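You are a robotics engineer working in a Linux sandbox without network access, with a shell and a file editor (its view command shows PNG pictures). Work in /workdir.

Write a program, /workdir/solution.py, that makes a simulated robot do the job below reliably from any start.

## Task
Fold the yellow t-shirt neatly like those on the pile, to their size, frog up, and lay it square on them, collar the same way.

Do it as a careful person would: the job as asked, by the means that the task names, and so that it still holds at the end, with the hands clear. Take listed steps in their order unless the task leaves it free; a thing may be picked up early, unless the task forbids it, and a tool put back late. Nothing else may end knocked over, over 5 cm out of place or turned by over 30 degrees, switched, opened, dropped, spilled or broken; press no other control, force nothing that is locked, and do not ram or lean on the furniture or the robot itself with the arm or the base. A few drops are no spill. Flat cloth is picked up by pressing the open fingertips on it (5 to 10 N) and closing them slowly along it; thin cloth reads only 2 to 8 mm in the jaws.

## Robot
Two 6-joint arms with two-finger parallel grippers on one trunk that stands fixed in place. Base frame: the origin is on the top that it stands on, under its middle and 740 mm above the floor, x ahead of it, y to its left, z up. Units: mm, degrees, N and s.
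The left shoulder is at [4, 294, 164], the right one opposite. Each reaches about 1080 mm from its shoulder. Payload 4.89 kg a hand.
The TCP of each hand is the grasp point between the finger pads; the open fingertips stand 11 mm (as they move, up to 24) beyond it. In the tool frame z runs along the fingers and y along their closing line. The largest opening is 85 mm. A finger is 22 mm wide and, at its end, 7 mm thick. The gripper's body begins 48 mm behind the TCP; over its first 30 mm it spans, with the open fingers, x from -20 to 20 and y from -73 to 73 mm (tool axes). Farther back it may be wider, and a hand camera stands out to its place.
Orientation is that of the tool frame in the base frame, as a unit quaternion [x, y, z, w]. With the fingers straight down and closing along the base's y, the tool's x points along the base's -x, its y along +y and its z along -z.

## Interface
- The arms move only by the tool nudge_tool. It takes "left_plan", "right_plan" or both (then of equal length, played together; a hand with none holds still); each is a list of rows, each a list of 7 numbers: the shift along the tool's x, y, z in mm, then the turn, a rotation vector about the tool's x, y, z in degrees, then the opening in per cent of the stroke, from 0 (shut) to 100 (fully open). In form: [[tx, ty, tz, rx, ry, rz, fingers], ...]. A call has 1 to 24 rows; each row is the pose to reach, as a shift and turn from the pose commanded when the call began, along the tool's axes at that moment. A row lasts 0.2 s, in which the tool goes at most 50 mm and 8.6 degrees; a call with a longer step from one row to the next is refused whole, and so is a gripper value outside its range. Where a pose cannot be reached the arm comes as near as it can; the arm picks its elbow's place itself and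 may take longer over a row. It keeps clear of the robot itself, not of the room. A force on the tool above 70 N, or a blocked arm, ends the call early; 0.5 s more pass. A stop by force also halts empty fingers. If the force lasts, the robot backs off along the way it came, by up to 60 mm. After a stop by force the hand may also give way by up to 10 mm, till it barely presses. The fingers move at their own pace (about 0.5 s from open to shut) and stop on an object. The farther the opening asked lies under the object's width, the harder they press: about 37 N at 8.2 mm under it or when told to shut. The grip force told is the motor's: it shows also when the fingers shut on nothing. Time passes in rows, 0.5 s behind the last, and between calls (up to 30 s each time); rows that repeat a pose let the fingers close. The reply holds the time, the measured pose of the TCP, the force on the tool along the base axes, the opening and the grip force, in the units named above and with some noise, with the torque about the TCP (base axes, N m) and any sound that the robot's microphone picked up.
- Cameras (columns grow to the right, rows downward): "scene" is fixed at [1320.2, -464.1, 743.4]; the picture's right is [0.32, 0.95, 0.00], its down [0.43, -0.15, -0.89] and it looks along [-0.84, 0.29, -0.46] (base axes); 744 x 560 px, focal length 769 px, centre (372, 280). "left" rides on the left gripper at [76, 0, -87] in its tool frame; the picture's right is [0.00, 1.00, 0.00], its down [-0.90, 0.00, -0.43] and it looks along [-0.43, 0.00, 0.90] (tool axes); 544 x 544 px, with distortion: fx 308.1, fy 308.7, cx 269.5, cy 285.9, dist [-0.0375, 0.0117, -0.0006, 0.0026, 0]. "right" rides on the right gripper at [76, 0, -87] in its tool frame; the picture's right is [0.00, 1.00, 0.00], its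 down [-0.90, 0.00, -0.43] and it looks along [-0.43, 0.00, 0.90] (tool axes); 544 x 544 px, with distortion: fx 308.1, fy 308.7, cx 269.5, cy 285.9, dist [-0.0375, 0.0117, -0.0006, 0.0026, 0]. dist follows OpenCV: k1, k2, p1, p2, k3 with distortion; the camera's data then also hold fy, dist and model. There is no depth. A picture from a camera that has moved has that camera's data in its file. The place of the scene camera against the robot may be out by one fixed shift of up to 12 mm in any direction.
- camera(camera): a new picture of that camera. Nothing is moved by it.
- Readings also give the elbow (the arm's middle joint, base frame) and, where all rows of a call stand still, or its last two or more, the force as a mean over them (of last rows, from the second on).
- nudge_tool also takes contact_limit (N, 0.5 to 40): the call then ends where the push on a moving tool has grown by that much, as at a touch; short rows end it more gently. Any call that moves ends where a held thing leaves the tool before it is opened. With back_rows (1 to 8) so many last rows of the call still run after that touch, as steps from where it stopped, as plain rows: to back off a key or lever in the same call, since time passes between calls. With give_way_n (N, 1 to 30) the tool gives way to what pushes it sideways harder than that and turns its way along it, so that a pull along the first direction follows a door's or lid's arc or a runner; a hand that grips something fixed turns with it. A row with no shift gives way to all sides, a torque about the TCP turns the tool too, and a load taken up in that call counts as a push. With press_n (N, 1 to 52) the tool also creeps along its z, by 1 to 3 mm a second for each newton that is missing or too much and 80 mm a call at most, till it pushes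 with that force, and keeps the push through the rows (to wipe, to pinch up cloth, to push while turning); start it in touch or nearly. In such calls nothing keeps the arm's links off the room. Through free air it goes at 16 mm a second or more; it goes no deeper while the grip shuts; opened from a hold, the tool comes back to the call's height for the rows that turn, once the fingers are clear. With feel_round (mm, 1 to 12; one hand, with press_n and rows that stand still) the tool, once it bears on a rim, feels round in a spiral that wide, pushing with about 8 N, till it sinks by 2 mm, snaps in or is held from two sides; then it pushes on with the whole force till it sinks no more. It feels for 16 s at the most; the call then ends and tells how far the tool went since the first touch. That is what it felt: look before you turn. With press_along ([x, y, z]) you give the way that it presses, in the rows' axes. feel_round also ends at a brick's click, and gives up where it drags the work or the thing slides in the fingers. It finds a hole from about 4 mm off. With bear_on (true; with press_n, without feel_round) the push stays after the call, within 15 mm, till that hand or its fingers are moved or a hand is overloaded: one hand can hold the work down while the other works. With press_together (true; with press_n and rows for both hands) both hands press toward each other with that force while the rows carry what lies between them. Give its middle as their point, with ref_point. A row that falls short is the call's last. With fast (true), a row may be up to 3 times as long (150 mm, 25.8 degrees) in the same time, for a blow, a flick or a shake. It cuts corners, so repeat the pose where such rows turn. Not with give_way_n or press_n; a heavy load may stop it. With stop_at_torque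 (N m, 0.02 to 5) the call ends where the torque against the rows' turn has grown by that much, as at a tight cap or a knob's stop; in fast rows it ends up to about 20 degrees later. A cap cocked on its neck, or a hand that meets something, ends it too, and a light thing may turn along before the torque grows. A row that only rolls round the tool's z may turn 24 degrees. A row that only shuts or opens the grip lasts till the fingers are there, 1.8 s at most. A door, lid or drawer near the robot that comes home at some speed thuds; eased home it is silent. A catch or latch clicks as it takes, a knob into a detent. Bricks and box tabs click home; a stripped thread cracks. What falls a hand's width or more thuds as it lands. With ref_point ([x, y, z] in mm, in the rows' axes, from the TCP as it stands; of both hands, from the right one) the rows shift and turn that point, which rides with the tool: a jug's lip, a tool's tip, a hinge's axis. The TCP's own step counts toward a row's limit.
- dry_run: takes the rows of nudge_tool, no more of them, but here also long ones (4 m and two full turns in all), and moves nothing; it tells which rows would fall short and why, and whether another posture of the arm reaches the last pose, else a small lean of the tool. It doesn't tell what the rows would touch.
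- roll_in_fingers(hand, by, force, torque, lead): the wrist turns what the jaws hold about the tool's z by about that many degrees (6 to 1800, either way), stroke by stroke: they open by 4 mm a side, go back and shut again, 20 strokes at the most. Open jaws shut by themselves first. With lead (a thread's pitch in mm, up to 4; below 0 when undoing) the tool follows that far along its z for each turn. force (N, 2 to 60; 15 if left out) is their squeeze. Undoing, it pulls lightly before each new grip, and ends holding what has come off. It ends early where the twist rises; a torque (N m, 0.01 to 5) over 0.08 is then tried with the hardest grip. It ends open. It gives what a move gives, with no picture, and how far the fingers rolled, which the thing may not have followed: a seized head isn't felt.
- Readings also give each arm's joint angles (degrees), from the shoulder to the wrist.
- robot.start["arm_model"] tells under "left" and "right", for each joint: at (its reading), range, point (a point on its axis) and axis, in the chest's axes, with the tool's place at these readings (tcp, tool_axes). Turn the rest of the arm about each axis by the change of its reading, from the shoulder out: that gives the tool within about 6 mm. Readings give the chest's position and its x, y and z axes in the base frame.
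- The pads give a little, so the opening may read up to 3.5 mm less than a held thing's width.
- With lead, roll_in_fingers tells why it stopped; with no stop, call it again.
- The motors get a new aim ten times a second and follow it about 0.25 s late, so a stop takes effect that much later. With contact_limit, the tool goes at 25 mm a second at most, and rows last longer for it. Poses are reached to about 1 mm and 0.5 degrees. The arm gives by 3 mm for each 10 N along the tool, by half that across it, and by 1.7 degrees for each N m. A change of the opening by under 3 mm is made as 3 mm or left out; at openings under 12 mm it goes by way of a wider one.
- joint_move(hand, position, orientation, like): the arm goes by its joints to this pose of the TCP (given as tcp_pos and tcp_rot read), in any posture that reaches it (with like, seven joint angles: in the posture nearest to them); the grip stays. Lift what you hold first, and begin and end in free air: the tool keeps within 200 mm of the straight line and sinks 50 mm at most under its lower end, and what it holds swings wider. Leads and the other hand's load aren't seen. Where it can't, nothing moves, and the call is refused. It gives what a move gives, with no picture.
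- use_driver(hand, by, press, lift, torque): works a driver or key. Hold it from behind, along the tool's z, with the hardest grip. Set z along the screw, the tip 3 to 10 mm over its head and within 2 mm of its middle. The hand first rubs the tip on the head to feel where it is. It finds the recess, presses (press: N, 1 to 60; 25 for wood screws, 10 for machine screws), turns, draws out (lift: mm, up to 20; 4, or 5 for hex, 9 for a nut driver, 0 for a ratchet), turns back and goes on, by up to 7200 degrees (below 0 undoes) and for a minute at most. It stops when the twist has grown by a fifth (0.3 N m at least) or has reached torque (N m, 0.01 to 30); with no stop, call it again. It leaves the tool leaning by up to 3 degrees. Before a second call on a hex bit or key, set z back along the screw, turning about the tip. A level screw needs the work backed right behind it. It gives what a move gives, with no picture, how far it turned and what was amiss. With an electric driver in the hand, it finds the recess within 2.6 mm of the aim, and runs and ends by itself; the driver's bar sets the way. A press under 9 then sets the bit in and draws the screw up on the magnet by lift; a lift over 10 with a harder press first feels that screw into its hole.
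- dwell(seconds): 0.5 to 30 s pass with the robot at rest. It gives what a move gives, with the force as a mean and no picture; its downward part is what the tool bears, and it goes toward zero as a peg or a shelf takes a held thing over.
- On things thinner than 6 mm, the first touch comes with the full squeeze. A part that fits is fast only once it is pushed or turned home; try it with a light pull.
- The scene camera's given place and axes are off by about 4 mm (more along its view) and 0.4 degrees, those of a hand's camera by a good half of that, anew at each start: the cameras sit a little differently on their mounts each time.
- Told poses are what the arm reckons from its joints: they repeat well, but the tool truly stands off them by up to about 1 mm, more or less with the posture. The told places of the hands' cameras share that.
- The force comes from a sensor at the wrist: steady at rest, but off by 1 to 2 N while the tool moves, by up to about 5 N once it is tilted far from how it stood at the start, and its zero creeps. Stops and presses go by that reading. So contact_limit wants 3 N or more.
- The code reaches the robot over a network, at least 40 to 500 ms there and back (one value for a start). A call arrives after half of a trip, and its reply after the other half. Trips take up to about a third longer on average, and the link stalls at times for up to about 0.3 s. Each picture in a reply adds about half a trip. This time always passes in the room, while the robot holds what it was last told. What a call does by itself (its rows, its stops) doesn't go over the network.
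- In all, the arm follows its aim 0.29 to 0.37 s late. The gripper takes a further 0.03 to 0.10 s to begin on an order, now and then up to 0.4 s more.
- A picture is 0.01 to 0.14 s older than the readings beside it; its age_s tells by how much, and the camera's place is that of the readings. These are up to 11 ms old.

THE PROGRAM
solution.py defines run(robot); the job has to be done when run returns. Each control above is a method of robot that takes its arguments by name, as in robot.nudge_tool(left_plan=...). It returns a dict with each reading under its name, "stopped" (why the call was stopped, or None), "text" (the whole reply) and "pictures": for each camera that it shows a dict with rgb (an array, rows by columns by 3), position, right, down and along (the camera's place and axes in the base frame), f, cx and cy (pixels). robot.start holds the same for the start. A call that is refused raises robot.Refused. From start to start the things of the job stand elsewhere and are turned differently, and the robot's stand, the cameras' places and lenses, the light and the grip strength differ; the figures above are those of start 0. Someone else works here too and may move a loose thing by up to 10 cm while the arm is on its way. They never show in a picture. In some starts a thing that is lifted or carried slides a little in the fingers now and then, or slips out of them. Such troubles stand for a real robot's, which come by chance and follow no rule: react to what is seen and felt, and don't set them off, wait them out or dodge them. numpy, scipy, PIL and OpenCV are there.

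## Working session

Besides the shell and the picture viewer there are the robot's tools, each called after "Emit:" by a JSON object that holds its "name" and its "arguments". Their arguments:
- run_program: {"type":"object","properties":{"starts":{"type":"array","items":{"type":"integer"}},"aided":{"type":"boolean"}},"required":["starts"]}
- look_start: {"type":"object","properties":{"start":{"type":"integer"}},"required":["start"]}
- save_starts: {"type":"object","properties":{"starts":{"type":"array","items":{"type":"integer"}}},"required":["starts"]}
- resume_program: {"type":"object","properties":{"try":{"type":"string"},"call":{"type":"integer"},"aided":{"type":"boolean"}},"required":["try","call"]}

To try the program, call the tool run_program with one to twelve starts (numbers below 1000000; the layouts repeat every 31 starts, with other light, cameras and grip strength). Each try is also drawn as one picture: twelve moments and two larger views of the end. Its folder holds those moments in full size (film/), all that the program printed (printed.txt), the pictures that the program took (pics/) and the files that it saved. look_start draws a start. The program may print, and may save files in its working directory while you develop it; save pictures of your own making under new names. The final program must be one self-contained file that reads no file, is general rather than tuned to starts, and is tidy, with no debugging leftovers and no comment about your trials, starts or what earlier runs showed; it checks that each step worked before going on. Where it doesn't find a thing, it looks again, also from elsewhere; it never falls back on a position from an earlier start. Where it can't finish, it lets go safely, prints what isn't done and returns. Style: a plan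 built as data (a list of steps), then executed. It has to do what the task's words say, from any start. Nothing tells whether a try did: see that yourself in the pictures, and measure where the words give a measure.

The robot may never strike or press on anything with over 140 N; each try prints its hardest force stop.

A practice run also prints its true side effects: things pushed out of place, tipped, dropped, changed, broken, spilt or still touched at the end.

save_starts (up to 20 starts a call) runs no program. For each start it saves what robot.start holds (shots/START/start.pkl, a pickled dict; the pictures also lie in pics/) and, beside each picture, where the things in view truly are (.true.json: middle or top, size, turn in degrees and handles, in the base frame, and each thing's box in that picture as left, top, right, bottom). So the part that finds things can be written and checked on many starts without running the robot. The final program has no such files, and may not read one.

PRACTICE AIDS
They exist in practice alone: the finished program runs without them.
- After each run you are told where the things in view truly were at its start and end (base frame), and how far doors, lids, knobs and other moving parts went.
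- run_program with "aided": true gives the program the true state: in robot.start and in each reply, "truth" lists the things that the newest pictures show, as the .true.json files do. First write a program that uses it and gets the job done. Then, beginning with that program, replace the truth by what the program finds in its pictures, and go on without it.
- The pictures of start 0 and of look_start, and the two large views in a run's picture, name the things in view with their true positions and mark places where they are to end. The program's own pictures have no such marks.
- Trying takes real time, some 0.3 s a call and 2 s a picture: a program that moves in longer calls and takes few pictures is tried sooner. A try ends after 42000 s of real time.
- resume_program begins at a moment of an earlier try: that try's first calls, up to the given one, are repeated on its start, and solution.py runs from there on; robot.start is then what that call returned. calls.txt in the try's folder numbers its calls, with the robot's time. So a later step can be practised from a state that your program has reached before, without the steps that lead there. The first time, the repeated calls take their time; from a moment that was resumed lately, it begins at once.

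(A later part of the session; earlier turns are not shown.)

```bash
cd /workdir && cat dev/core.py
```

```text
import itertools
import re
from dataclasses import dataclass, replace
from typing import Callable

import cv2
import numpy as np
from scipy import ndimage, optimize
from scipy.spatial.transform import Rotation

HANDS = ("left", "right")
SIDE = {"left": 1.0, "right": -1.0}
DOWN = np.diag([-1.0, 1.0, -1.0])
UP = np.array([0.0, 0.0, 1.0])
TIP = 24.0            # shut fingertips beyond the TCP
STROKE = 85.0
FINGER = 7.0          # a fingertip's thickness
OPENING = 32.0        # a pinch starts from this opening
RUB = 2.0             # fingers that move a little as they shut do not stick to the table
WALL = 550.0          # the hands stay over their own table, and so do the elbows where a wall stands
LOW = 310.0           # what stands on a table ahead may be this high
MOST_LEAN = 64.0
LEAST_ROOM = -15.0    # the arm model errs on the safe side by about this much
ROW_MM, ROW_DEG = 48.0, 8.0
CLOTH_ROWS, FREE_ROWS = 12, 21       # rows in one call, with the hands on the cloth and clear of it


class Setback(Exception):
    """A move did not go as planned."""


# ---------------------------------------------------------------- geometry

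def unit(v):
    v = np.asarray(v, float)
    return v / max(np.linalg.norm(v), 1e-9)


def heading(v):
    return float(np.degrees(np.arctan2(v[1], v[0])))


def direction(angle):
    return np.array([np.cos(np.radians(angle)), np.sin(np.radians(angle))])


def across(v):
    return np.array([-v[1], v[0]])


def wrap(angle, period=360.0):
    return (angle + period / 2) % period - period / 2


def at(xy, z):
    return np.array([xy[0], xy[1], z], float)


def tool_axes(yaw, lean):
    """Tool frames for yaws and leans (degrees that the wrist leans along x and y)."""
    lean = np.atleast_2d(lean)
    tilt = Rotation.from_rotvec(np.c_[-lean[:, 1], lean[:, 0], np.zeros(len(lean))], degrees=True)
    return (tilt * Rotation.from_rotvec(np.multiply.outer(yaw, UP), degrees=True)).as_matrix() @ DOWN


def tcp_offset(axes, opening):
    """From the place between the fingertips, at the height of their lowest corner, to the TCP."""
    dip = 11 * np.abs(axes[..., 2, 0]) + (opening / 2 + FINGER) * np.abs(axes[..., 2, 1])
    return np.multiply.outer(dip, UP) - TIP * axes[..., 2]


def yaw_and_lean(axes):
    back = -axes[:, 2]
    lean = unit(back[:2]) * np.degrees(np.arccos(np.clip(back[2], -1, 1)))
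    level = DOWN @ tool_axes(0.0, lean)[0].T @ axes
    return heading(-level[:2, 0]), lean


# ---------------------------------------------------------------- arm model

TOOL_BALLS = np.array([[0, 0, -185, 48], [0, 0, -130, 52], [0, 0, -75, 40], [0, 42, -50, 24],
                       [0, -42, -50, 24], [82, 0, -110, 30], [-38, 0, -85, 24], [0, 0, -260, 50]], float)
RADII = np.r_[92, 88, 58, 62, 72, 76, 66, 50, 52, 60, 56, 48, TOOL_BALLS[:, 3], 16, 16]
ELBOW, WRIST = 6, 9
MAST = np.array([[25, 0, 65, 47]] + [[-0.24 * z + 12, 0, z, 22] for z in range(130, 900, 50)], float)


@dataclass
class Space:
    """How far each elbow may go to its side, and how far ahead the arms may go low down."""
    side: dict
    front: float = 2000.0


def gaps(a, radii_a, b, radii_b):
    """Least gap between two sets of balls, for each pose of the first."""
    apart = np.linalg.norm(a[:, :, None] - b, axis=-1)
    return (apart - radii_a[:, None] - radii_b).min(axis=(1, 2))


def arm_balls(hand, tip, yaw, lean, opening, space):
    """Balls that cover the arm in these tool poses, and its room (mm) to each of its limits."""
    s = SIDE[hand]
    base = np.array([60.0, 420.0 * s, 164.0])
    axes = tool_axes(yaw, lean)
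    z = axes[:, :, 2]
    tcp = tip - TIP * z
    hub = tcp - 242 * z - base
    radius = np.hypot(hub[:, 0], hub[:, 1])
    turn = np.arctan2(hub[:, 1], hub[:, 0]) + s * np.arcsin(134 / np.maximum(radius, 135))
    out = np.c_[np.cos(turn), np.sin(turn), np.zeros(len(turn))]
    inward = -s * np.cross(UP, out)
    link = -s * np.cross(z, inward)
    link /= np.linalg.norm(link, axis=1, keepdims=True)
    wrist = hub - 100 * link
    far, high = (wrist * out).sum(1), wrist[:, 2]
    span = np.hypot(far, high)
    bend = np.arccos(np.clip((span ** 2 - 425 ** 2 - 392 ** 2) / (2 * 425 * 392), -1, 1))
    rise = np.arctan2(far, high) - np.arctan2(392 * np.sin(bend), 425 + 392 * np.cos(bend))
    roll = np.degrees(np.arctan2((np.cross(link, -axes[:, :, 0]) * z).sum(1), -(link * axes[:, :, 0]).sum(1)))
    upright_roll = np.degrees(turn) - yaw
    roll = upright_roll + wrap(roll - upright_roll)
    upper = 425 * (np.sin(rise)[:, None] * out + np.cos(rise)[:, None] * UP)
    elbow = upper + 7 * inward
    knuckle = wrist - 127 * inward
    links = [0 * upper - 100 * UP] + [138 * inward + upper * t for t in np.linspace(0, 1, 5)]
    links += [elbow + (knuckle - elbow) * t for t in np.linspace(0, 1, 4)] + [wrist, hub]
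    tool = np.r_[TOOL_BALLS[:, :3], [[0, sign * (opening / 2 + FINGER), 0] for sign in (1, -1)]]
    balls = np.concatenate([np.stack(links, 1) + base, tcp[:, None] + tool @ axes.transpose(0, 2, 1)], 1)
    wide = np.abs(balls[:, :, 1])
    to_wall = space.side[hand] - np.maximum(wide[:, ELBOW] + 18 + np.abs(out[:, :2]) @ [34, 62], wide[:, WRIST] + 72)
    room = np.stack([
        805 - span, span - 168, radius - 178, 3 * (168 - np.abs(roll)),
        np.maximum(space.front - balls[:, :, 0] - RADII, balls[:, :, 2] - RADII - LOW).min(1),
        np.minimum(to_wall, 2 * to_wall),
        (WALL - wide[:, WRIST + 1:] - RADII[WRIST + 1:]).min(1),
        (balls[:, WRIST:-2, 2] - RADII[WRIST:-2]).min(1) + 10,
        gaps(balls[:, 1:], RADII[1:], MAST[:, :3], MAST[:, 3]) - 5,
        gaps(balls[:, WRIST + 1:], RADII[WRIST + 1:], balls[:, None, :4], RADII[:4]) - 8], 1)
    return balls, room


def crowding(room, comfort=12.0):
    return (np.maximum(comfort - room, 0) ** 2).sum(-1)


# ---------------------------------------------------------------- motion

@dataclass
class Way:
    """A waypoint of one hand: fingertip place, yaw, opening (mm), lean, and how far the lean may differ."""
    tip: np.ndarray
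    yaw: float
    opening: float
    lean: tuple = (0.0, 0.0)
    slack: float = MOST_LEAN
    level: bool = False       # for a pinch: keep both fingertips at one height, and lean little
    speed: float = ROW_MM

    def vector(self):
        return np.r_[self.tip, self.yaw, self.opening, self.lean]

    def leans(self):
        if self.level:
            return self.lean + np.arange(-(self.slack // 5), self.slack // 5 + 1)[:, None] * 5 * direction(self.yaw)
        steps = np.arange(-(self.slack // 9), self.slack // 9 + 1) * 9
        grid = np.stack(np.meshgrid(steps, steps), -1).reshape(-1, 2)
        grid = self.lean + grid[np.hypot(*grid.T) <= self.slack]
        return grid[np.hypot(*grid.T) <= MOST_LEAN]


def refine(paths, fineness=1):
    """Cuts the hands' paths into short parts; returns the nodes and where the given waypoints lie among them."""
    nodes = {hand: [path[0]] for hand, path in paths.items()}
    marks = [0]
    for k in range(1, len(paths["left"])):
        steps = [np.abs(path[k].vector() - path[k - 1].vector()) for path in paths.values()]
        parts = fineness * (1 + int(max(max(np.linalg.norm(step[:3]) / 90, step[3] / 28) for step in steps)))
        for hand, path in paths.items():
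            a, b = path[k - 1], path[k]
            for t in np.arange(1, parts) / parts:
                v = a.vector() + t * (b.vector() - a.vector())
                free = MOST_LEAN if v[2] > 110 and max(a.slack, b.slack) > 0 else max(a.slack, b.slack)
                nodes[hand].append(Way(v[:3], v[3], v[4], v[5:], free, speed=b.speed))
            nodes[hand].append(b)
        marks.append(marks[-1] + parts)
    return nodes, marks


def gap_between(balls, others):
    return gaps(balls[:, 1:], RADII[1:], others[..., 1:, :], RADII[1:]) - 8


def room_along(poses, space):
    """For each of a run of poses of both hands, the arms' room to each of their limits."""
    (left, left_room), (right, right_room) = (
        arm_balls(hand, poses[hand][:, :3], poses[hand][:, 3], poses[hand][:, 5:], poses[hand][-1, 4], space) for hand in HANDS)
    return np.c_[left_room, right_room, gap_between(left, right[:, None])]


def choose_leans(nodes, space, largest_step=180.0):
    """Leans the tools along their paths so that both arms keep clear; returns the poses and how awkward they are."""
    options = {}
    for hand, ways in nodes.items():
        options[hand] = []
        for way in ways:
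            leans = way.leans()
            balls, room = arm_balls(hand, way.tip, way.yaw, leans, way.opening, space)
            extra = np.linalg.norm(leans - way.lean, axis=1)
            options[hand].append((leans, balls, crowding(room) + 0.05 * extra ** 2 + way.level * np.maximum(extra - 14, 0) ** 2))
    chosen, costs = {}, {}
    for hand, other in (HANDS, HANDS[::-1]) * 2:
        total, links = np.zeros(1), []
        for k, (leans, balls, cost) in enumerate(options[hand]):
            if other in chosen:
                cost = cost + crowding(gap_between(balls, options[other][k][1][chosen[other][k]])[:, None])
            change = np.linalg.norm(options[hand][max(k - 1, 0)][0][:, None] - leans, axis=-1)
            step = total[:, None] + 0.1 * change ** 2 + 100 * np.maximum(change - largest_step, 0) ** 2
            links.append(step.argmin(0))
            total = step.min(0) + cost
        picks, costs[hand] = [int(total.argmin())], total.min()
        for link in links[:0:-1]:
            picks.append(int(link[picks[-1]]))
        chosen[hand] = picks[::-1]
    poses = {hand: np.array([replace(way, lean=option[0][i]).vector()
                             for way, option, i in zip(nodes[hand], options[hand], chosen[hand])]) for hand in HANDS}
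    return poses, sum(costs.values())


class Arms:
    """Moves both hands through waypoints given in the base frame."""

    def __init__(self, robot):
        self.robot = robot
        self.reading = robot.start
        self.space = Space(dict.fromkeys(HANDS, WALL))
        self.pose = {}
        for hand in HANDS:
            self.pose[hand] = Way(np.zeros(3), 0.0, 0.0 if self.reading[hand + "_finger_force"] > 5 else self.width(hand))
            self.follow(hand, True)

    def time(self):
        return self.reading["t"] - self.robot.start["t"]

    def width(self, hand):
        return float(self.reading[hand + "_gripper_width"])

    def force(self, hand):
        return np.array(self.reading[hand + "_force"])

    def holds(self, hand):
        return self.width(hand) > 0.9

    def follow(self, hand, turned):
        """Brings the commanded pose, which the rows count from, in line with the reading."""
        way = self.pose[hand]
        axes = Rotation.from_quat(self.reading[hand + "_tcp_rot"]).as_matrix()
        yaw, lean = yaw_and_lean(axes)
        if turned or max(abs(wrap(yaw - way.yaw)), *np.abs(lean - way.lean)) > 2:
            way = replace(way, yaw=way.yaw + wrap(yaw - way.yaw), lean=lean)
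        axes = tool_axes(way.yaw, way.lean)[0]
        push = -self.force(hand) @ axes[:, 2]
        tcp = np.array(self.reading[hand + "_tcp_pos"]) + axes[:, 2] * (0.3 * push if push > 3 else 0)
        self.pose[hand] = replace(way, tip=tcp - tcp_offset(axes, way.opening))

    def here(self, hand):
        return replace(self.pose[hand], slack=0.0, level=False, speed=ROW_MM)

    def plan(self, paths, upto=None, fineness=1):
        """Rows (pose vectors) for each hand up to a waypoint, the arms' least room, and how awkward the paths are."""
        count = len(next(iter(paths.values())))
        full = {hand: [self.here(hand)] + list(paths.get(hand, [self.here(hand)] * count)) for hand in HANDS}
        nodes, marks = refine(full, fineness)
        poses, cost = choose_leans(nodes, self.space, 180.0 if fineness == 1 else 14.0)
        effort = np.zeros(marks[-1])
        for hand in paths:
            change = np.diff(poses[hand], axis=0)
            twist = (across(poses[hand][1:, 5:].T) * change[:, 5:].T).sum(0) / 110
            turn = np.hypot(np.abs(change[:, 3]) + np.abs(twist), np.hypot(*change[:, 5:].T))
            shift = np.linalg.norm(change[:, :3], axis=1) + 0.8 * np.hypot(*change[:, 5:].T)
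            effort = np.maximum.reduce([effort, turn / (ROW_DEG - 0.5), np.abs(change[:, 4]) / 40,
                                        shift / [way.speed for way in nodes[hand][1:]]])
        clock = np.r_[0, np.cumsum(effort + 1e-3)]
        times = np.concatenate([[0]] + [np.linspace(clock[a], clock[b], int(clock[b] - clock[a]) + 2)[1:]
                                        for a, b in zip(marks, marks[1:][:upto])])
        rows = {hand: np.stack([np.interp(times, clock, column) for column in poses[hand].T], 1) for hand in HANDS}
        room = room_along(rows, self.space)
        # a tight start does not count as long as it gets no tighter
        room = np.where(room > room[0] - 3, np.maximum(room, 5), room).min()
        plan = {hand: rows[hand][1:] for hand in paths}, room, cost / fineness + 10 * len(times) + 10 * min(room, 0) ** 2
        if room < -6 and fineness == 1:
            return max(plan, self.plan(paths, upto, 3), key=lambda option: option[1])
        return plan

    def relative(self, hand, poses):
        """Pose vectors as rows that count from the hand's commanded pose."""
        way = self.pose[hand]
        start = tool_axes(way.yaw, way.lean)[0]
        axes = tool_axes(poses[:, 3], poses[:, 5:])
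        shifts = (poses[:, :3] + tcp_offset(axes, poses[:, 4]) - way.tip - tcp_offset(start, way.opening)) @ start
        turns = Rotation.from_matrix(start.T @ axes).as_rotvec(degrees=True)
        return np.c_[shifts, turns, np.clip(poses[:, 4] / STROKE * 100, 0, 100)].round(3)

    def call(self, rows, **options):
        """Plays rows in one call; returns why it was stopped, if it was, and how many of the rows were played."""
        plans = {hand: self.relative(hand, poses) for hand, poses in rows.items()}
        leads = int(max(max(np.linalg.norm(plan[0, :3]) / 49.5, np.linalg.norm(plan[0, 3:6]) / 8.5) for plan in plans.values()))
        shares = np.c_[np.outer(np.arange(1, leads + 1) / (leads + 1), np.ones(6)), np.ones(leads)]
        played = len(next(iter(rows.values())))
        try:
            self.reading = self.robot.nudge_tool(
                **{hand + "_plan": np.r_[shares * plan[0], plan].tolist() for hand, plan in plans.items()}, **options)
            stopped = self.reading["stopped"]
        except self.robot.Refused as refusal:
            self.reading = self.robot.dwell(seconds=0.5)
            stopped = str(refusal)
        short = re.search(r"out of reach.*?row (\d+)", self.reading["text"])
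        if short:
            played = int(np.clip(int(short[1]) - leads, 1, played))
        for hand, poses in rows.items():
            v = poses[played - 1]
            shut = stopped and self.width(hand) < 15
            self.pose[hand] = Way(v[:3], v[3], 0.0 if shut else v[4], v[5:])
            self.follow(hand, bool(stopped or short))
            if not stopped and not options and np.linalg.norm(self.pose[hand].tip - v[:3]) > 40:
                stopped = "the %s hand fell short" % hand
        return stopped, played

    def send(self, rows, most=CLOTH_ROWS, **options):
        """Plays rows, going on past those that the arms only come near to; returns why they were stopped, if they were."""
        left, stopped = np.arange(len(next(iter(rows.values())))), None
        while len(left) and not stopped:
            part = np.array_split(left, -(-len(left) // most))[0]
            stopped, played = self.call({hand: poses[part] for hand, poses in rows.items()}, **options)
            left = left[played:]
        return stopped

    def pinch(self, hands, force):
        """Presses the open fingers on the cloth, gathers it between them and shuts them."""
        self.send({hand: np.array([self.pose[hand].vector()] * 3 + [self.closed(hand, 5 + self.pose[hand].opening / 5, RUB)])
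                   for hand in hands}, press_n=force)
        self.send({hand: np.array([self.closed(hand, 0.0, -RUB)] * 4) for hand in hands})
        if any(self.reading[hand + "_finger_force"] < 3 for hand in hands):
            self.reading = self.robot.dwell(seconds=0.5)

    def closed(self, hand, opening, rub):
        """The pose vector that closes a hand's fingers at the height it has, rubbing them a little sideways."""
        way = self.pose[hand]
        axes = tool_axes(way.yaw, way.lean)[0]
        shift = tcp_offset(axes, way.opening) - tcp_offset(axes, opening) + at(rub * direction(way.yaw), 0)
        return replace(way, tip=way.tip + shift, opening=opening).vector()

    def play(self, plan, **options):
        rows, room, _ = plan
        if room < LEAST_ROOM:
            raise Setback("the arms have no room for a move")
        stopped = self.send(rows, **options)
        if stopped and not ("contact_limit" in options and "as was asked" in stopped):
            raise Setback(stopped)

    def move(self, paths, upto=None, **options):
        self.play(self.plan(paths, upto), **options)

    def travel(self, paths):
        """Takes the empty hands to their paths and along them, one after the other where that gives more room."""
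        plans = [self.plan(paths)]
        if plans[0][1] < 5:
            for first, second in (HANDS, HANDS[::-1]):
                waiting = replace(self.here(second), slack=45.0 if self.pose[second].tip[2] > 60 else 0.0)
                plans.append(self.plan({first: paths[first][:1] + paths[first], second: [waiting] + paths[second]}))
            home = {hand: [Way(np.array([430.0, 290 * SIDE[hand], 300.0]), 0.0, self.pose[hand].opening)] for hand in HANDS}
            plans.append(self.plan({hand: home[hand] + paths[hand] for hand in HANDS}))
        self.play(min(plans, key=lambda plan: plan[2]), most=FREE_ROWS)

    def picture(self, camera):
        return self.robot.camera(camera=camera)["pictures"][camera]
```

```bash
cd /workdir && cat dev/job.py
```

```text
# ---------------------------------------------------------------- the job

def note(*text):
    pass


STATION = 60.0        # the laid shirt is measured and drawn this far ahead of its middle and behind it
DRAG_LAG = 6.0        # a fingertip slides this far before the shirt follows it
IDLE = {hand: Way(np.array([400.0, 420 * SIDE[hand], 260.0]), 0.0, STROKE, slack=30) for hand in HANDS}


def eye_over(xy, height, tilt=12.0):
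    """The hand's pose that puts its camera over a place."""
    return Way(at(xy, height) - tool_axes(0.0, (tilt, 0.0))[0] @ [76, 0, -87 - TIP], 0.0, STROKE, (tilt, 0.0), slack=15)


class Job:
    def __init__(self, robot):
        self.arms = Arms(robot)
        self.pile = self.view = self.shirt = self.body = self.top_view = self.travel = None
        self.edge = 550.0
        self.side = 1.0
        self.moves = []
        self.misses = self.weak_pinches = self.strokes = 0
        self.off_middle = 0.0
        self.laid = False

    # ---- looking

    @property
    def near(self):
        """The hand on the free side of the table."""
        return HANDS[int(self.side > 0)]

    @property
    def far(self):
        """The hand on the pile's side."""
        return HANDS[int(self.side < 0)]

    def parking(self):
        x, y = self.pile.middle
        return {self.near: eye_over((440, -150 * self.side), 665),
                self.far: eye_over((np.clip(x + 20, 290, 440), self.side * np.clip(abs(y), 270, 320)), 520)}

    def survey(self):
        for x, y in ((400, 240), (300, 260), (470, 180)):
            self.arms.travel({hand: [eye_over((x, y * SIDE[hand]), 560)] for hand in HANDS})
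            pictures = [self.arms.picture(hand) for hand in HANDS]
            piles = [pile for pile in map(find_pile, pictures) if pile]
            if piles:
                self.pile = piles[0]
                self.side = np.sign(self.pile.middle[1])
                views = [TopView(picture, 4.0) for picture in pictures]
                self.edge = min(view.far_edge() for view in views)
                if not any(view.shows_floor_beyond(self.edge) for view in views):
                    self.arms.space.front = self.edge + 85
                self.arms.space.side[self.near] += 70
                note("pile", self.pile, "edge", self.edge, self.arms.space)
                return

    def knows_pile(self):
        return self.pile is not None

    def off_pile(self, view):
        """The largest piece of cloth beside the pile."""
        corners = self.pile.corners(10)
        shape = np.concatenate([view.shifted(corners, z) for z in (0, PILE_HEIGHT + 25 * self.laid)])
        beside = view.cloth & ~paint(cv2.convexHull(shape.astype(np.float32))[:, 0])
        return next(iter(pieces(ndimage.binary_opening(beside, iterations=2), 4000)), None)

    def look(self):
        if self.pile is None:
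            return
        poses = self.parking()
        self.arms.travel({hand: [pose] for hand, pose in poses.items()})
        picture = self.arms.picture(self.far)
        if self.laid:
            self.top_view = TopView(picture, PILE_HEIGHT + 16)
            if self.laid_print():
                self.follow_pile()
        else:
            self.pile = find_pile(picture) or self.pile
        self.view = TopView(self.arms.picture(self.near), 4.0)
        for elsewhere in ((250, 0), (500, -250 * self.side), None):
            self.shirt = self.off_pile(self.view)
            if not elsewhere or (self.laid if self.shirt is None else self.view.shows_all_of(self.shirt)):
                break
            x, y = elsewhere if self.shirt is None else GRID[grow(self.shirt, 5) & ~self.view.seen].mean(0)
            eye = np.clip(x + 60, 280, 620), -self.side * np.clip(-self.side * y, 0, 300)
            self.arms.travel({self.near: [eye_over(eye, 480)], self.far: [poses[self.far]]})
            self.view.add(TopView(self.arms.picture(self.near), 4.0))
        if self.shirt is None and not self.laid:
            raise Setback("the shirt is not in sight")

    def beside_pile(self):
        return self.shirt is not None and area(self.shirt) > 15000

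    def face_up(self):
        return area(self.view.frog & self.shirt) > 150

    def rim(self):
        """The shirt's outline, along and across its body."""
        return self.body.local(outline(self.shirt)).T

    # ---- room on the table

    def place_for(self, half, angle, spread, x_wanted):
        """The pose near this heading in which a shape lies best on the free table.

        The shape is given by half its outline: along, across, and how far each point must stay from the table's far edge."""
        along, aside, margin = np.r_[half, np.multiply(half, [1, -1, 1])].T
        options = []
        middles = np.stack(np.meshgrid(np.arange(250, 500, 5), -self.side * np.arange(0, 320, 10)), -1).reshape(-1, 1, 2)
        for turn in np.arange(-spread, spread + 1, 5):
            points = middles + Box(np.zeros(2), angle + turn, 0, 0).point(along, aside)
            x, y = points[..., 0], np.abs(points[..., 1])
            over = [33 - self.pile.distance(points), 2 * (x + margin - self.edge), (x + margin + 16 - self.edge) / 3,
                    (y - 420) / 2, (200 - np.hypot(x - 60, y - 420)) / 2, (150 - np.hypot(x, y)) / 2]
            cost = sum(np.maximum(part, 0).max(1) ** 2 for part in over) + 0.5 * turn ** 2
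            cost += 0.01 * middles[:, 0, 1] ** 2 + 0.03 * (middles[:, 0, 0] - x_wanted) ** 2
            options.append((cost.min(), middles[cost.argmin(), 0].astype(float), angle + turn))
        _, middle, angle = min(options, key=lambda option: option[0])
        note("place", middle, angle)
        return middle, direction(angle)

    def folding_heading(self):
        """The collar's heading for folding: away from that of the pile, since the shirt is turned over onto it."""
        return 0.0 if abs(wrap(self.pile.angle)) > 90 else 180.0

    def places(self, axis, fingers=(0.0, 0.0), turn_over=False):
        """Places for the spread shirt that the hands can turn it to from this axis, those nearest to the folding heading first.

        The fingers need room, too, where they let it go. Yields the shirt's middle, the direction of its collar and the hands' turn."""
        shape = np.c_[np.r_[SHIRT - [SHIRT_LENGTH / 2, 0], [fingers]], [20, 20, 20, -60, -60, 10, -8, -60]]
        collars = [(self.folding_heading(), 25), (90 * self.side, 15), (-90 * self.side, 15), (self.folding_heading() + 180, 25)]
        for collar, spread in collars[:3 + turn_over]:
            middle, toward = self.place_for(shape, collar, spread, 410)
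            turn = wrap(heading(toward) - heading(axis) + 180 * turn_over)
            if abs(turn) < 135:
                yield middle, toward, turn

    # ---- carrying

    def easiest(self, choices, hands=HANDS):
        """The first of these sets of grips that the arms can take with ease, or else the best: its strain, hands and paths."""
        best = np.inf, (), {}
        for grips in choices:
            room, order, paths = assign(grips, IDLE, hands, self.arms.space)
            if room > -22:
                strain = round(max(-3 - room, 0) + max(pinch_lean(paths, self.arms.space) - PINCH_LEAN, 0))
                note("choice strain", strain)
                best = min(best, (strain, order, paths), key=lambda option: option[0])
                if strain == 0:
                    break
        return best

    def reach_for(self, choices, hands=HANDS):
        """Goes to the easiest of these sets of grips; returns its hands and the routes from there."""
        _, hands, paths = self.easiest(choices, hands)
        if not hands:
            raise Setback("the arms cannot reach a carry")
        note("take", {h: (paths[h][1].tip[:2], round(paths[h][1].yaw)) for h in hands})
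        self.arms.travel({hand: path[:2] for hand, path in paths.items()})
        return hands, {hand: path[2:] for hand, path in paths.items()}

    def check_hold(self, hands):
        if not all(self.arms.holds(hand) for hand in hands):
            raise Setback("a pinch came up empty")

    def take(self, choices, hands=HANDS, force=PRESS):
        """Reaches for a set of grips and pinches the cloth there; returns the routes."""
        hands, routes = self.reach_for(choices, hands)
        self.arms.pinch(hands, force)
        self.check_hold(hands)
        return routes

    def let_go(self):
        """Brings what the hands may hold down over the free table, opens them and raises them."""
        ways = {hand: self.arms.here(hand) for hand in HANDS}
        carrying = [hand for hand, way in ways.items() if way.opening < 10 and way.tip[2] > 90]
        shift = np.zeros(3)
        if carrying:
            x, y, _ = np.mean([ways[hand].tip for hand in carrying], 0)
            shift[:2] = np.clip(x, 350, self.edge - 150) - x, -self.side * np.clip(-self.side * y, 0, 280) - y
        plans = []
        for share in ([1, 1, 0], [1, 0, 0], [0, 0, 0]):
            paths = {}
            for hand, way in ways.items():
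                over = way = replace(way, slack=45 * (way.tip[2] > 90))
                if hand in carrying:
                    over = replace(way, tip=way.tip + shift * share)
                    way = replace(over, tip=at(over.tip, 90))
                opened = replace(way, opening=max(way.opening, 50))
                paths[hand] = [over, way, opened, replace(opened, tip=at(way.tip, max(way.tip[2], 150)), lean=(0.0, 0.0), slack=45)]
            plans.append(self.arms.plan(paths))
        self.arms.send(max(plans, key=lambda plan: min(plan[1], -5))[0])

    # ---- spreading

    def on_table(self, margin=4.0):
        """The part of the shirt that the fingers can be pressed on."""
        return self.shirt & (GRID[..., 0] < self.edge - margin)

    def grips_at(self, tips):
        return [Grip(*tip_grip(self.on_table(), tip)) for tip in tips]

    def single_grips(self):
        """Where one hand may pick the shirt up, the best places first: by its tips, or else by its top."""
        if self.laid and not self.beside_pile():
            return [Grip(self.pile.middle + [ahead, -aside * self.side], 45.0 * self.side, top=PILE_HEIGHT + 25)
                    for ahead, aside in ((0, 40), (40, 20), (-30, 30), (0, 0))]
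        mask = self.on_table()
        rim, points = outline(mask), GRID[mask]
        if self.laid:
            far = self.pile.distance(rim)
        elif self.moves in (["one"], ["off"]):
            far = -rim @ self.travel
        else:
            far = np.linalg.norm(rim - points.mean(0), axis=1)
        grips = [Grip(*tip_grip(mask, tip), top=10) for tip in spaced(rim[np.argsort(-far)], 70, 5)]
        return grips + [Grip(points[depth_map(mask)[mask].argmax()], 90.0, top=20)]

    def lay_by_one(self, grips):
        """Hangs the shirt from one pinch and lays it out long; after a miss another grip comes first."""
        middle, travel = self.place_for([[-270, 70, 20], [-170, 135, 20], [0, 110, 20], [200, 0, 30]], -90 * self.side, 30, 400)
        first, hands = self.misses % len(grips), HANDS if self.laid or self.misses else [self.near]
        self.misses += 1

        def laid_out(grip):
            turn = np.clip(wrap(heading(travel) - grip.closing + 90, 180), -45, 45)
            return [replace(grip, route=laying(grip.spot, middle + 200 * travel, travel, 460, turn, -10, 300 if self.laid else 110))]

        self.arms.move(self.take(map(laid_out, grips[first:] + grips[:first]), hands))
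        self.misses, self.laid, self.travel = 0, False, travel

    def lay_by_two(self, tips, choices, length, widest=0.0):
        """Hangs the shirt between two of its tips, draws it taut and lays it down; a choice is (end, travel, turn)."""
        grips = self.grips_at(tips)
        routes = self.take(together(grips, laying((grips[0].spot + grips[1].spot) / 2, end, travel, length, turn, 40))
                           for end, travel, turn in choices)
        self.travel = unit((routes["left"][-1].tip - routes["left"][3].tip)[:2])
        line = routes["left"][3].tip - routes["right"][3].tip
        span, outward = np.linalg.norm(line), unit(line)
        if widest > span + 12:
            taut = {hand: replace(route[3], tip=route[3].tip + SIDE[hand] * outward * (widest - span) / 2)
                    for hand, route in routes.items()}
            self.arms.move({hand: route[:4] + [taut[hand]] for hand, route in routes.items()}, upto=4)
            self.check_hold(HANDS)
            stretch = self.arms.plan({hand: [replace(way, lean=self.arms.pose[hand].lean, slack=9, speed=5)]
                                      for hand, way in taut.items()})
            if stretch[1] > LEAST_ROOM:
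                self.arms.play(stretch, contact_limit=3.5)
            gained = np.linalg.norm(self.arms.pose["left"].tip - self.arms.pose["right"].tip) - 4 - span
            note("span", span, "gained", gained)
            routes = {hand: [replace(way, tip=way.tip + SIDE[hand] * outward * gained / 2) for way in route[4:]]
                      for hand, route in routes.items()}
        self.arms.move(routes)

    def lay_by_ends(self, tips):
        """Lays the shirt out by the two ends of its length, which opens it."""
        middle, travel = self.place_for([[165, 220, 40], [60, 200, 30], [0, 145, 30], [-80, 145, 30], [-165, 145, 30]], 0.0, 20, 430)
        turn = wrap(heading(across(travel)) - heading(tips[0] - tips[1]), 180)
        turns = [turn, wrap(turn + 180)][:1 + (abs(turn) > 50)]
        self.lay_by_two(tips, [(middle + 165 * travel, travel, turn) for turn in turns], 335, 430)

    def lay_by_top(self, tips, hem, length, widest=0.0):
        """Lays the shirt face down by two upper tips that lie so far above its hem, which lets the hem fall straight."""
        axis = across(unit(tips[0] - tips[1]))
        fingers = length - 165, max(widest, np.linalg.norm(tips[0] - tips[1])) / 2 + 10
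        places = self.places(axis * np.sign(axis @ (tips[0] - hem)), fingers, self.face_up())
        self.lay_by_two(tips, ((middle + (length - 200) * toward, toward, turn) for middle, toward, turn in places), length + 30, widest)

    def lay_by_sleeves(self, tips):
        self.lay_by_top(tips[:2], tips[2], 305, 430)

    def upper_tips(self, body, cuffs):
        """On each side of a body its shoulder, or else its cuff where that is asked for and shows."""
        rim = outline(self.on_table())
        along, aside = body.local(rim).T
        return [rim[np.where(cuffs & (out > body.width / 2 + 22) & (along > -10),
                             900 + out - 0.4 * along, along + 0.55 * out - 400 * (out < 110)).argmax()] for out in (-aside, aside)]

    def lay_by_shoulders(self, body):
        tips = self.upper_tips(body, cuffs=False)
        self.lay_by_top(tips, body.middle, body.local(np.mean(tips, 0))[0] + body.length / 2 - 14)

    def lay_by_hem(self, hem):
        """Lays the shirt out by its hem, which lets the shoulders and sleeves fall straight."""
< truncated lines 291-305 >
...ind_body(self.shirt)
            hem = find_hem(self.view, self.shirt) if last != "one" else None
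            ends = farthest_pair(self.on_table())
            note("body", body, "off %.0f" % off, "hem", hem, "ends", ends, "face up", self.face_up())
            if last == "shoulders":
                trailing = self.corners_toward(heading(-self.travel))
                hem = trailing if 240 < np.linalg.norm(trailing[0] - trailing[1]) < 330 else hem
            elif body and body.length > 370 and off < 20:
                if last in ("hem", "turn") and (twice or self.face_up() or body.width < 297):
                    if body.width < 292 or "shoulders" in self.moves[-3:]:
                        return "sleeves", self.lay_by_sleeves, self.upper_tips(body, cuffs=True) + [body.point(-body.length / 2)]
                    return "shoulders", self.lay_by_shoulders, body
                hem = self.corners_toward(body.angle + 180)
            if hem and not (twice and last in ("hem", "turn")):
                near_enough = abs(wrap(heading(hem[1] - hem[0]) + 90 - self.folding_heading())) < 135
                return "hem" if near_enough else "turn", self.lay_by_hem, hem
            if last == "ends" or last == "sleeves" and not twice:
                return "sleeves", self.lay_by_sleeves, sleeve_tips(self.on_table(), self.travel)
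            if last not in ("sleeves", "dropped") and np.linalg.norm(ends[0] - ends[1]) > 320:
                return "ends", self.lay_by_ends, ends
        return "one", self.lay_by_one, self.single_grips()

    def spread(self):
        name, move, hold = self.next_move()
        note("MOVE", name)
        self.moves = [] if name in ("one", "off") else self.moves
        self.moves.append("dropped")
        move(hold)
        self.moves[-1] = name

    def lies_flat(self):
        if self.laid or self.moves[-1] not in ("hem", "turn") or self.face_up():
            return False
        body, off = find_body(self.shirt)
        if body is None or abs(wrap(body.angle - self.folding_heading())) > 45:
            return False
        self.body = aimed_at_collar(body, self.shirt)
        if self.body is None:
            note("no collar")
            return False
        aside = self.rim()[1]
        farthest = body.point(np.array([-1, -1, 1, 1]) * (body.length / 2 - 18), np.array([140, -140, 70, -70]))[:, 0].max()
        note("flat?", body, "off %.1f" % off, "sleeves", aside.min(), aside.max())
        return body.length > 421 and body.width > 297 and off < 12 and min(aside.max(), -aside.min()) > 175 and farthest < self.edge + 10

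    # ---- folding

    def edge_fold(self, outside, inward, crease, loss, rest, brushed=120.0, **pinch):
        """The grip that takes an edge, met on the way in from outside, turns it over a crease and brushes it down."""
        grip, held = edge_grip(self.shirt, outside, inward, **pinch)
        depth = max((crease - held) @ inward, 12.0)
        end = held + inward * (2 * depth - loss)
        brush = sweeping(end - inward * min(depth - loss - 8, brushed), end + inward * 42, 1.3 * rest + 6)
        return replace(grip, route=folding(grip, end, rest) + brush)

    def overhang(self, sign):
        """How far the shirt stands out beyond the line of this side's fold, from the hem to the shoulder."""
        along, aside = self.rim()
        stations = np.arange(along.min() + 20, along.max() - 35, 20)
        return np.array([np.max(sign * aside[np.abs(along - a) < 11], initial=0) for a in stations]) - FOLDED_WIDTH / 2

    def in_place(self):
        """Whether the body still lies at full length near where it was spread."""
        along, aside = self.rim()
        ends = along[np.abs(aside) < 70]
        return len(ends) > 0 and abs(np.ptp(ends) - SHIRT_LENGTH) < 22 and abs(ends.min() + ends.max()) / 2 < 35

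    def side_grips(self, sign, eased=(0.0, 0.0)):
        """The grips that fold a side in near the hem and those that do so at the sleeve, where it still stands out."""
        body, half = self.body, FOLDED_WIDTH / 2
        inward = -sign * across(direction(body.angle))
        along, aside = self.rim()
        out = sign * aside - half
        lower, upper = [], []
        if out[along < -130].max() > 25:
            hem = along[(out > 0) & (out < 50)].min()
            lower = [self.edge_fold(body.point(hem + up, sign * 200), inward, body.point(0.0, sign * (half - 11 + eased[0])), 0.0, 6.0)
                     for up in (30, 50, 70) if out[np.abs(along - hem - up) < 8].max() > 25]
        if out[along > 20].max() > 25:
            cuff = np.where(along > 20, out + 0.4 * along, 0).argmax()
            sleeve = min(along[cuff], body.length / 2 - (105 if out[cuff] > 114 else 122))
            upper = [self.edge_fold(body.point(sleeve, sign * 280), inward, body.point(0.0, sign * (half - 2 + eased[1])), 0.0,
                                    6.0 + 6 * (sign < 0), least=6.0)]
        return lower, upper

    def fold_in(self, lower, upper):
        """Folds a side in with both hands, or else part by part."""
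        self.moves = []
        self.arms.move(self.take([*itertools.product(lower, upper), *zip(upper + lower)]))

    def fold_first_side(self):
        """Folds in the side by the pile, and draws the shirt that way if its other side lies too near the robot."""
        lower, upper = self.side_grips(1)
        free_lower, free_upper = self.side_grips(-1)
        if lower and upper and self.easiest(itertools.product(free_lower[:1], free_upper))[0] > 0:
            note("PULL")
            shift = 50 * across(direction(self.body.angle))
            lower, upper = ([drawing(grip, shift) for grip in grips] for grips in (lower, upper))
        self.fold_in(lower, upper)

    def fold_second_side(self):
        """Folds in the free side, making up for part of what the first side lies too far in or out."""
        first = np.clip(self.overhang(1), -16, 16)
        self.fold_in(*self.side_grips(-1, (-0.6 * first[:6].mean(), -0.6 * first[-8:].mean())))

    def side_is_in(self, sign):
        overhang = self.overhang(sign)
        note("profile", sign, overhang.round())
        return self.in_place() and overhang.max() < 28 and overhang.min() > -30

    def first_side_folded(self):
        """Whether the side by the pile is in; follows the shirt if it has moved sideways."""
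        moved = self.sides(-190, -120)[1] + self.body.width / 2
        note("moved", moved)
        if abs(moved) > 15:
            body = replace(self.body, middle=self.body.point(0.0, moved))
            self.body = aimed_at_collar(body, self.shirt) or body
        return self.side_is_in(1)

    def both_sides_folded(self):
        return self.side_is_in(1) and self.side_is_in(-1)

    def sides(self, first, last):
        """Where the shirt's two sides run, across the body, between two places along it."""
        along, aside = self.rim()
        within = (along > first) & (along < last)
        return np.median(aside[within & (aside > 30)]), np.median(aside[within & (aside < -30)])

    def fold_half(self):
        body, along = self.body, self.rim()[0]
        sides = self.sides(along.min() + 15, along.min() + 55)
        crease = body.point(along.max() - FOLDED_LENGTH - 16)
        note("hem sides", sides)
        self.arms.move(self.take(
            [self.edge_fold(body.point(along.min() - 20, side - sign * inset), direction(body.angle), crease, 20.0, 16.0, 55.0,
                            least=least, top=8.0) for side, sign in zip(sides, (1, -1))]
            for least, inset in ((6.0, 20), (6.0, 28), (12.0, 14), (18.0, 20), (28.0, 20), (28.0, 30))))

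    def packet_ends(self):
        """Where the fold and the collar of the halved shirt lie along the body."""
        along, aside = self.rim()
        return np.median(along[along < along.min() + 18]), along.max()

    def halved(self):
        """Whether the shirt lies folded in half with its hem flat; follows it if it has turned on the table."""
        packet = least_box(self.shirt, self.body.angle)
        if packet.length < 280 and abs(packet.angle - self.body.angle) > 4:
            self.body = replace(self.body, middle=packet.point((packet.length - self.body.length) / 2), angle=packet.angle)
        fold, neck = self.packet_ends()
        widths = FOLDED_WIDTH + self.overhang(1) + self.overhang(-1)
        rough = roughness(self.view, self.body, (neck - 150, neck - 95), (-72, 72))
        note("halved", fold, neck, widths.round(), "%.3f" % rough, packet, self.body)
        return 222 < neck - fold < 262 and widths.max() < 210 and np.median(widths) > 166 and rough < 0.04

    # ---- onto the pile

    def lay_on_pile(self):
        body, inward = self.body, -direction(self.body.angle)
        fold, neck = self.packet_ends()
        middle = self.off_middle = np.mean(self.sides(fold + 25, neck - 45))
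        opening = min(np.clip(2 * (neck - fold) - body.length + 14, 56, 74) + 9 * self.weak_pinches, 82)
        grips, held = zip(*(edge_grip(self.on_table(-2), body.point(neck + 20, middle + sign * 66), inward, 6.0, 6.0, opening, 6.0)
                            for sign in (1, -1)))
        pinched = body.local(np.mean(held, 0))[0] + opening / 4
        length, flap = pinched - fold - 12, neck - pinched - 8
        note("packet", fold, neck, middle, length, opening)
        routes = self.take((together(grips, turning_over((grips[0].spot + grips[1].spot) / 2, inward, length, flap - short,
                                                         self.pile.point(111 - (neck - fold) + ahead), direction(self.pile.angle)))
                            for ahead, short in ((0, 0), (11, 0), (0, 18), (25, 18), (0, 36), (0, 54), (36, 18))), force=10.0)
        if min(map(self.arms.width, HANDS)) < 5.5 - self.weak_pinches:
            self.weak_pinches += 1
            raise Setback("a pinch missed some of the layers")
        self.laid, self.weak_pinches, self.strokes = True, 0, 0
        self.arms.move(routes)

    def stack(self):
        """The pile with what lies on it."""
        return min(pieces(self.top_view.cloth, 20000), key=lambda piece: np.linalg.norm(GRID[piece].mean(0) - self.pile.middle))

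    def follow_pile(self):
        """Takes the pile to have slid along under the shirt if bare table shows where it stood."""
        stack = self.stack()
        marks = self.pile.point(np.array([80, 80, -100, -100, -80, -80]), np.array([87, -87, 70, -70, 87, -87]))
        bare = -sample(depth_map(stack), self.top_view.shifted(marks, PILE_HEIGHT - 8)).min()
        note("bare", bare)
        if bare > 6:
            box = least_box(stack, self.pile.angle)
            self.pile = replace(self.pile, middle=box.middle, angle=box.angle)

    def laid_print(self):
        """The folded shirt that the frog on top of the pile belongs to."""
        return find_laid(self.top_view, self.pile)

    def curled(self):
        """Whether the collar end stands up or lies turned back."""
        scores = [roughness(self.top_view, self.laid_print(), (27, 80), aside) for aside in ((-72, 0), (0, 72))]
        note("rough %.3f %.3f" % tuple(scores))
        return max(scores) > 0.08

    def drooping(self):
        """Whether the collar hangs over the pile's edge or is tucked under."""
        along, aside = self.laid_print().local(outline(self.stack())).T
        return along[np.abs(aside) < 75].max() < 94

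    def wrinkled(self):
        """Whether a wrinkle takes up part of the frog."""
        return area(frogs_on(self.top_view, self.pile)[0]) < 0.93 * FROG_AREA

    def offsets(self):
        """How far the laid shirt lies ahead of its place, and to the left of it at its collar end and at its fold.

        Sideways, this is the mean of what the frog and the outline tell."""
        laid = self.laid_print()
        along, aside = self.pile.local(outline(self.stack())).T
        offsets = [self.pile.local(laid.middle)[0] - 4]
        for station in (STATION, -STATION):
            near = aside[np.abs(along - station) < 20]
            offsets.append((self.pile.local(laid.point(station, -self.off_middle))[1] + near.max() + near.min()) / 2)
        note("offsets", np.round(offsets))
        return offsets

    def on_pile(self, margin=70.0):
        """Whether the shirt lies frog up on the pile, collar the same way, with all of it within a margin of the edges."""
        laid = self.laid and not self.beside_pile() and self.laid_print()
        if not laid:
            return False
        shift, turn = self.pile.local(laid.middle), wrap(laid.angle - self.pile.angle)
        beyond = self.pile.distance(outline(self.stack())).max()
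        note("on pile", shift, turn, beyond, area(frogs_on(self.top_view, self.pile)[0]))
        return max(np.abs(shift).max(), beyond) < margin and abs(turn) < 4 + 0.3 * margin

    def lies_neat(self):
        """Whether the shirt lies smooth and square on the pile; the more strokes it has had, the less exactly it need lie."""
        play = min(10 + 2 * self.strokes, 16)
        return (self.on_pile(20.0) and not (self.curled() or self.drooping() or self.wrinkled())
                and np.abs(self.offsets()).max() < play)

    def worth_stroking(self):
        """Whether what is amiss on the pile is something that strokes can mend."""
        return self.on_pile(55.0) and (self.curled() or np.abs(self.offsets()).max() > 7)

    def stroke(self, lines, height):
        """Strokes from place to place on the pile, with both hands at once where they have room."""
        strokes = [stroking(self.pile.point(*start), self.pile.point(*end), PILE_HEIGHT + height, self.pile.angle) for start, end in lines]
        note("stroke", np.round(lines).tolist(), height)
        at_once = assign(strokes, IDLE, HANDS, self.arms.space)[0] > 5
        for group in [strokes] if at_once else [[stroke] for stroke in strokes]:
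            self.arms.move(self.reach_for([group])[1])

    def drag(self, ahead, front, back):
        """Draws the shirt back from these offsets with two fingertips, at the end that has to lead."""
        at_collar = abs(front) - 2 * ahead > abs(back)
        station, left = (STATION, front) if at_collar else (-STATION, back)
        lines = []
        for aside in (55.0, -55.0):
            place = np.array([station - 5, aside])
            offset = np.array([ahead - aside * (front - back) / (2 * STATION), left])
            lines.append((place + offset, place - DRAG_LAG * unit(offset) * (np.linalg.norm(offset) > 6)))
        self.stroke(lines, 11 if at_collar else 14)

    def smooth(self):
        """Strokes the collar end flat if it is curled, or else draws the shirt square onto the pile."""
        ahead, front, back = self.offsets()
        self.strokes += 1
        if self.curled():
            self.stroke([((ahead + 55, front + aside), (ahead + 122, front + aside)) for aside in (60, -60)],
                        12 if self.strokes == 1 else 9)
        else:
            self.drag(ahead, front, back)
```

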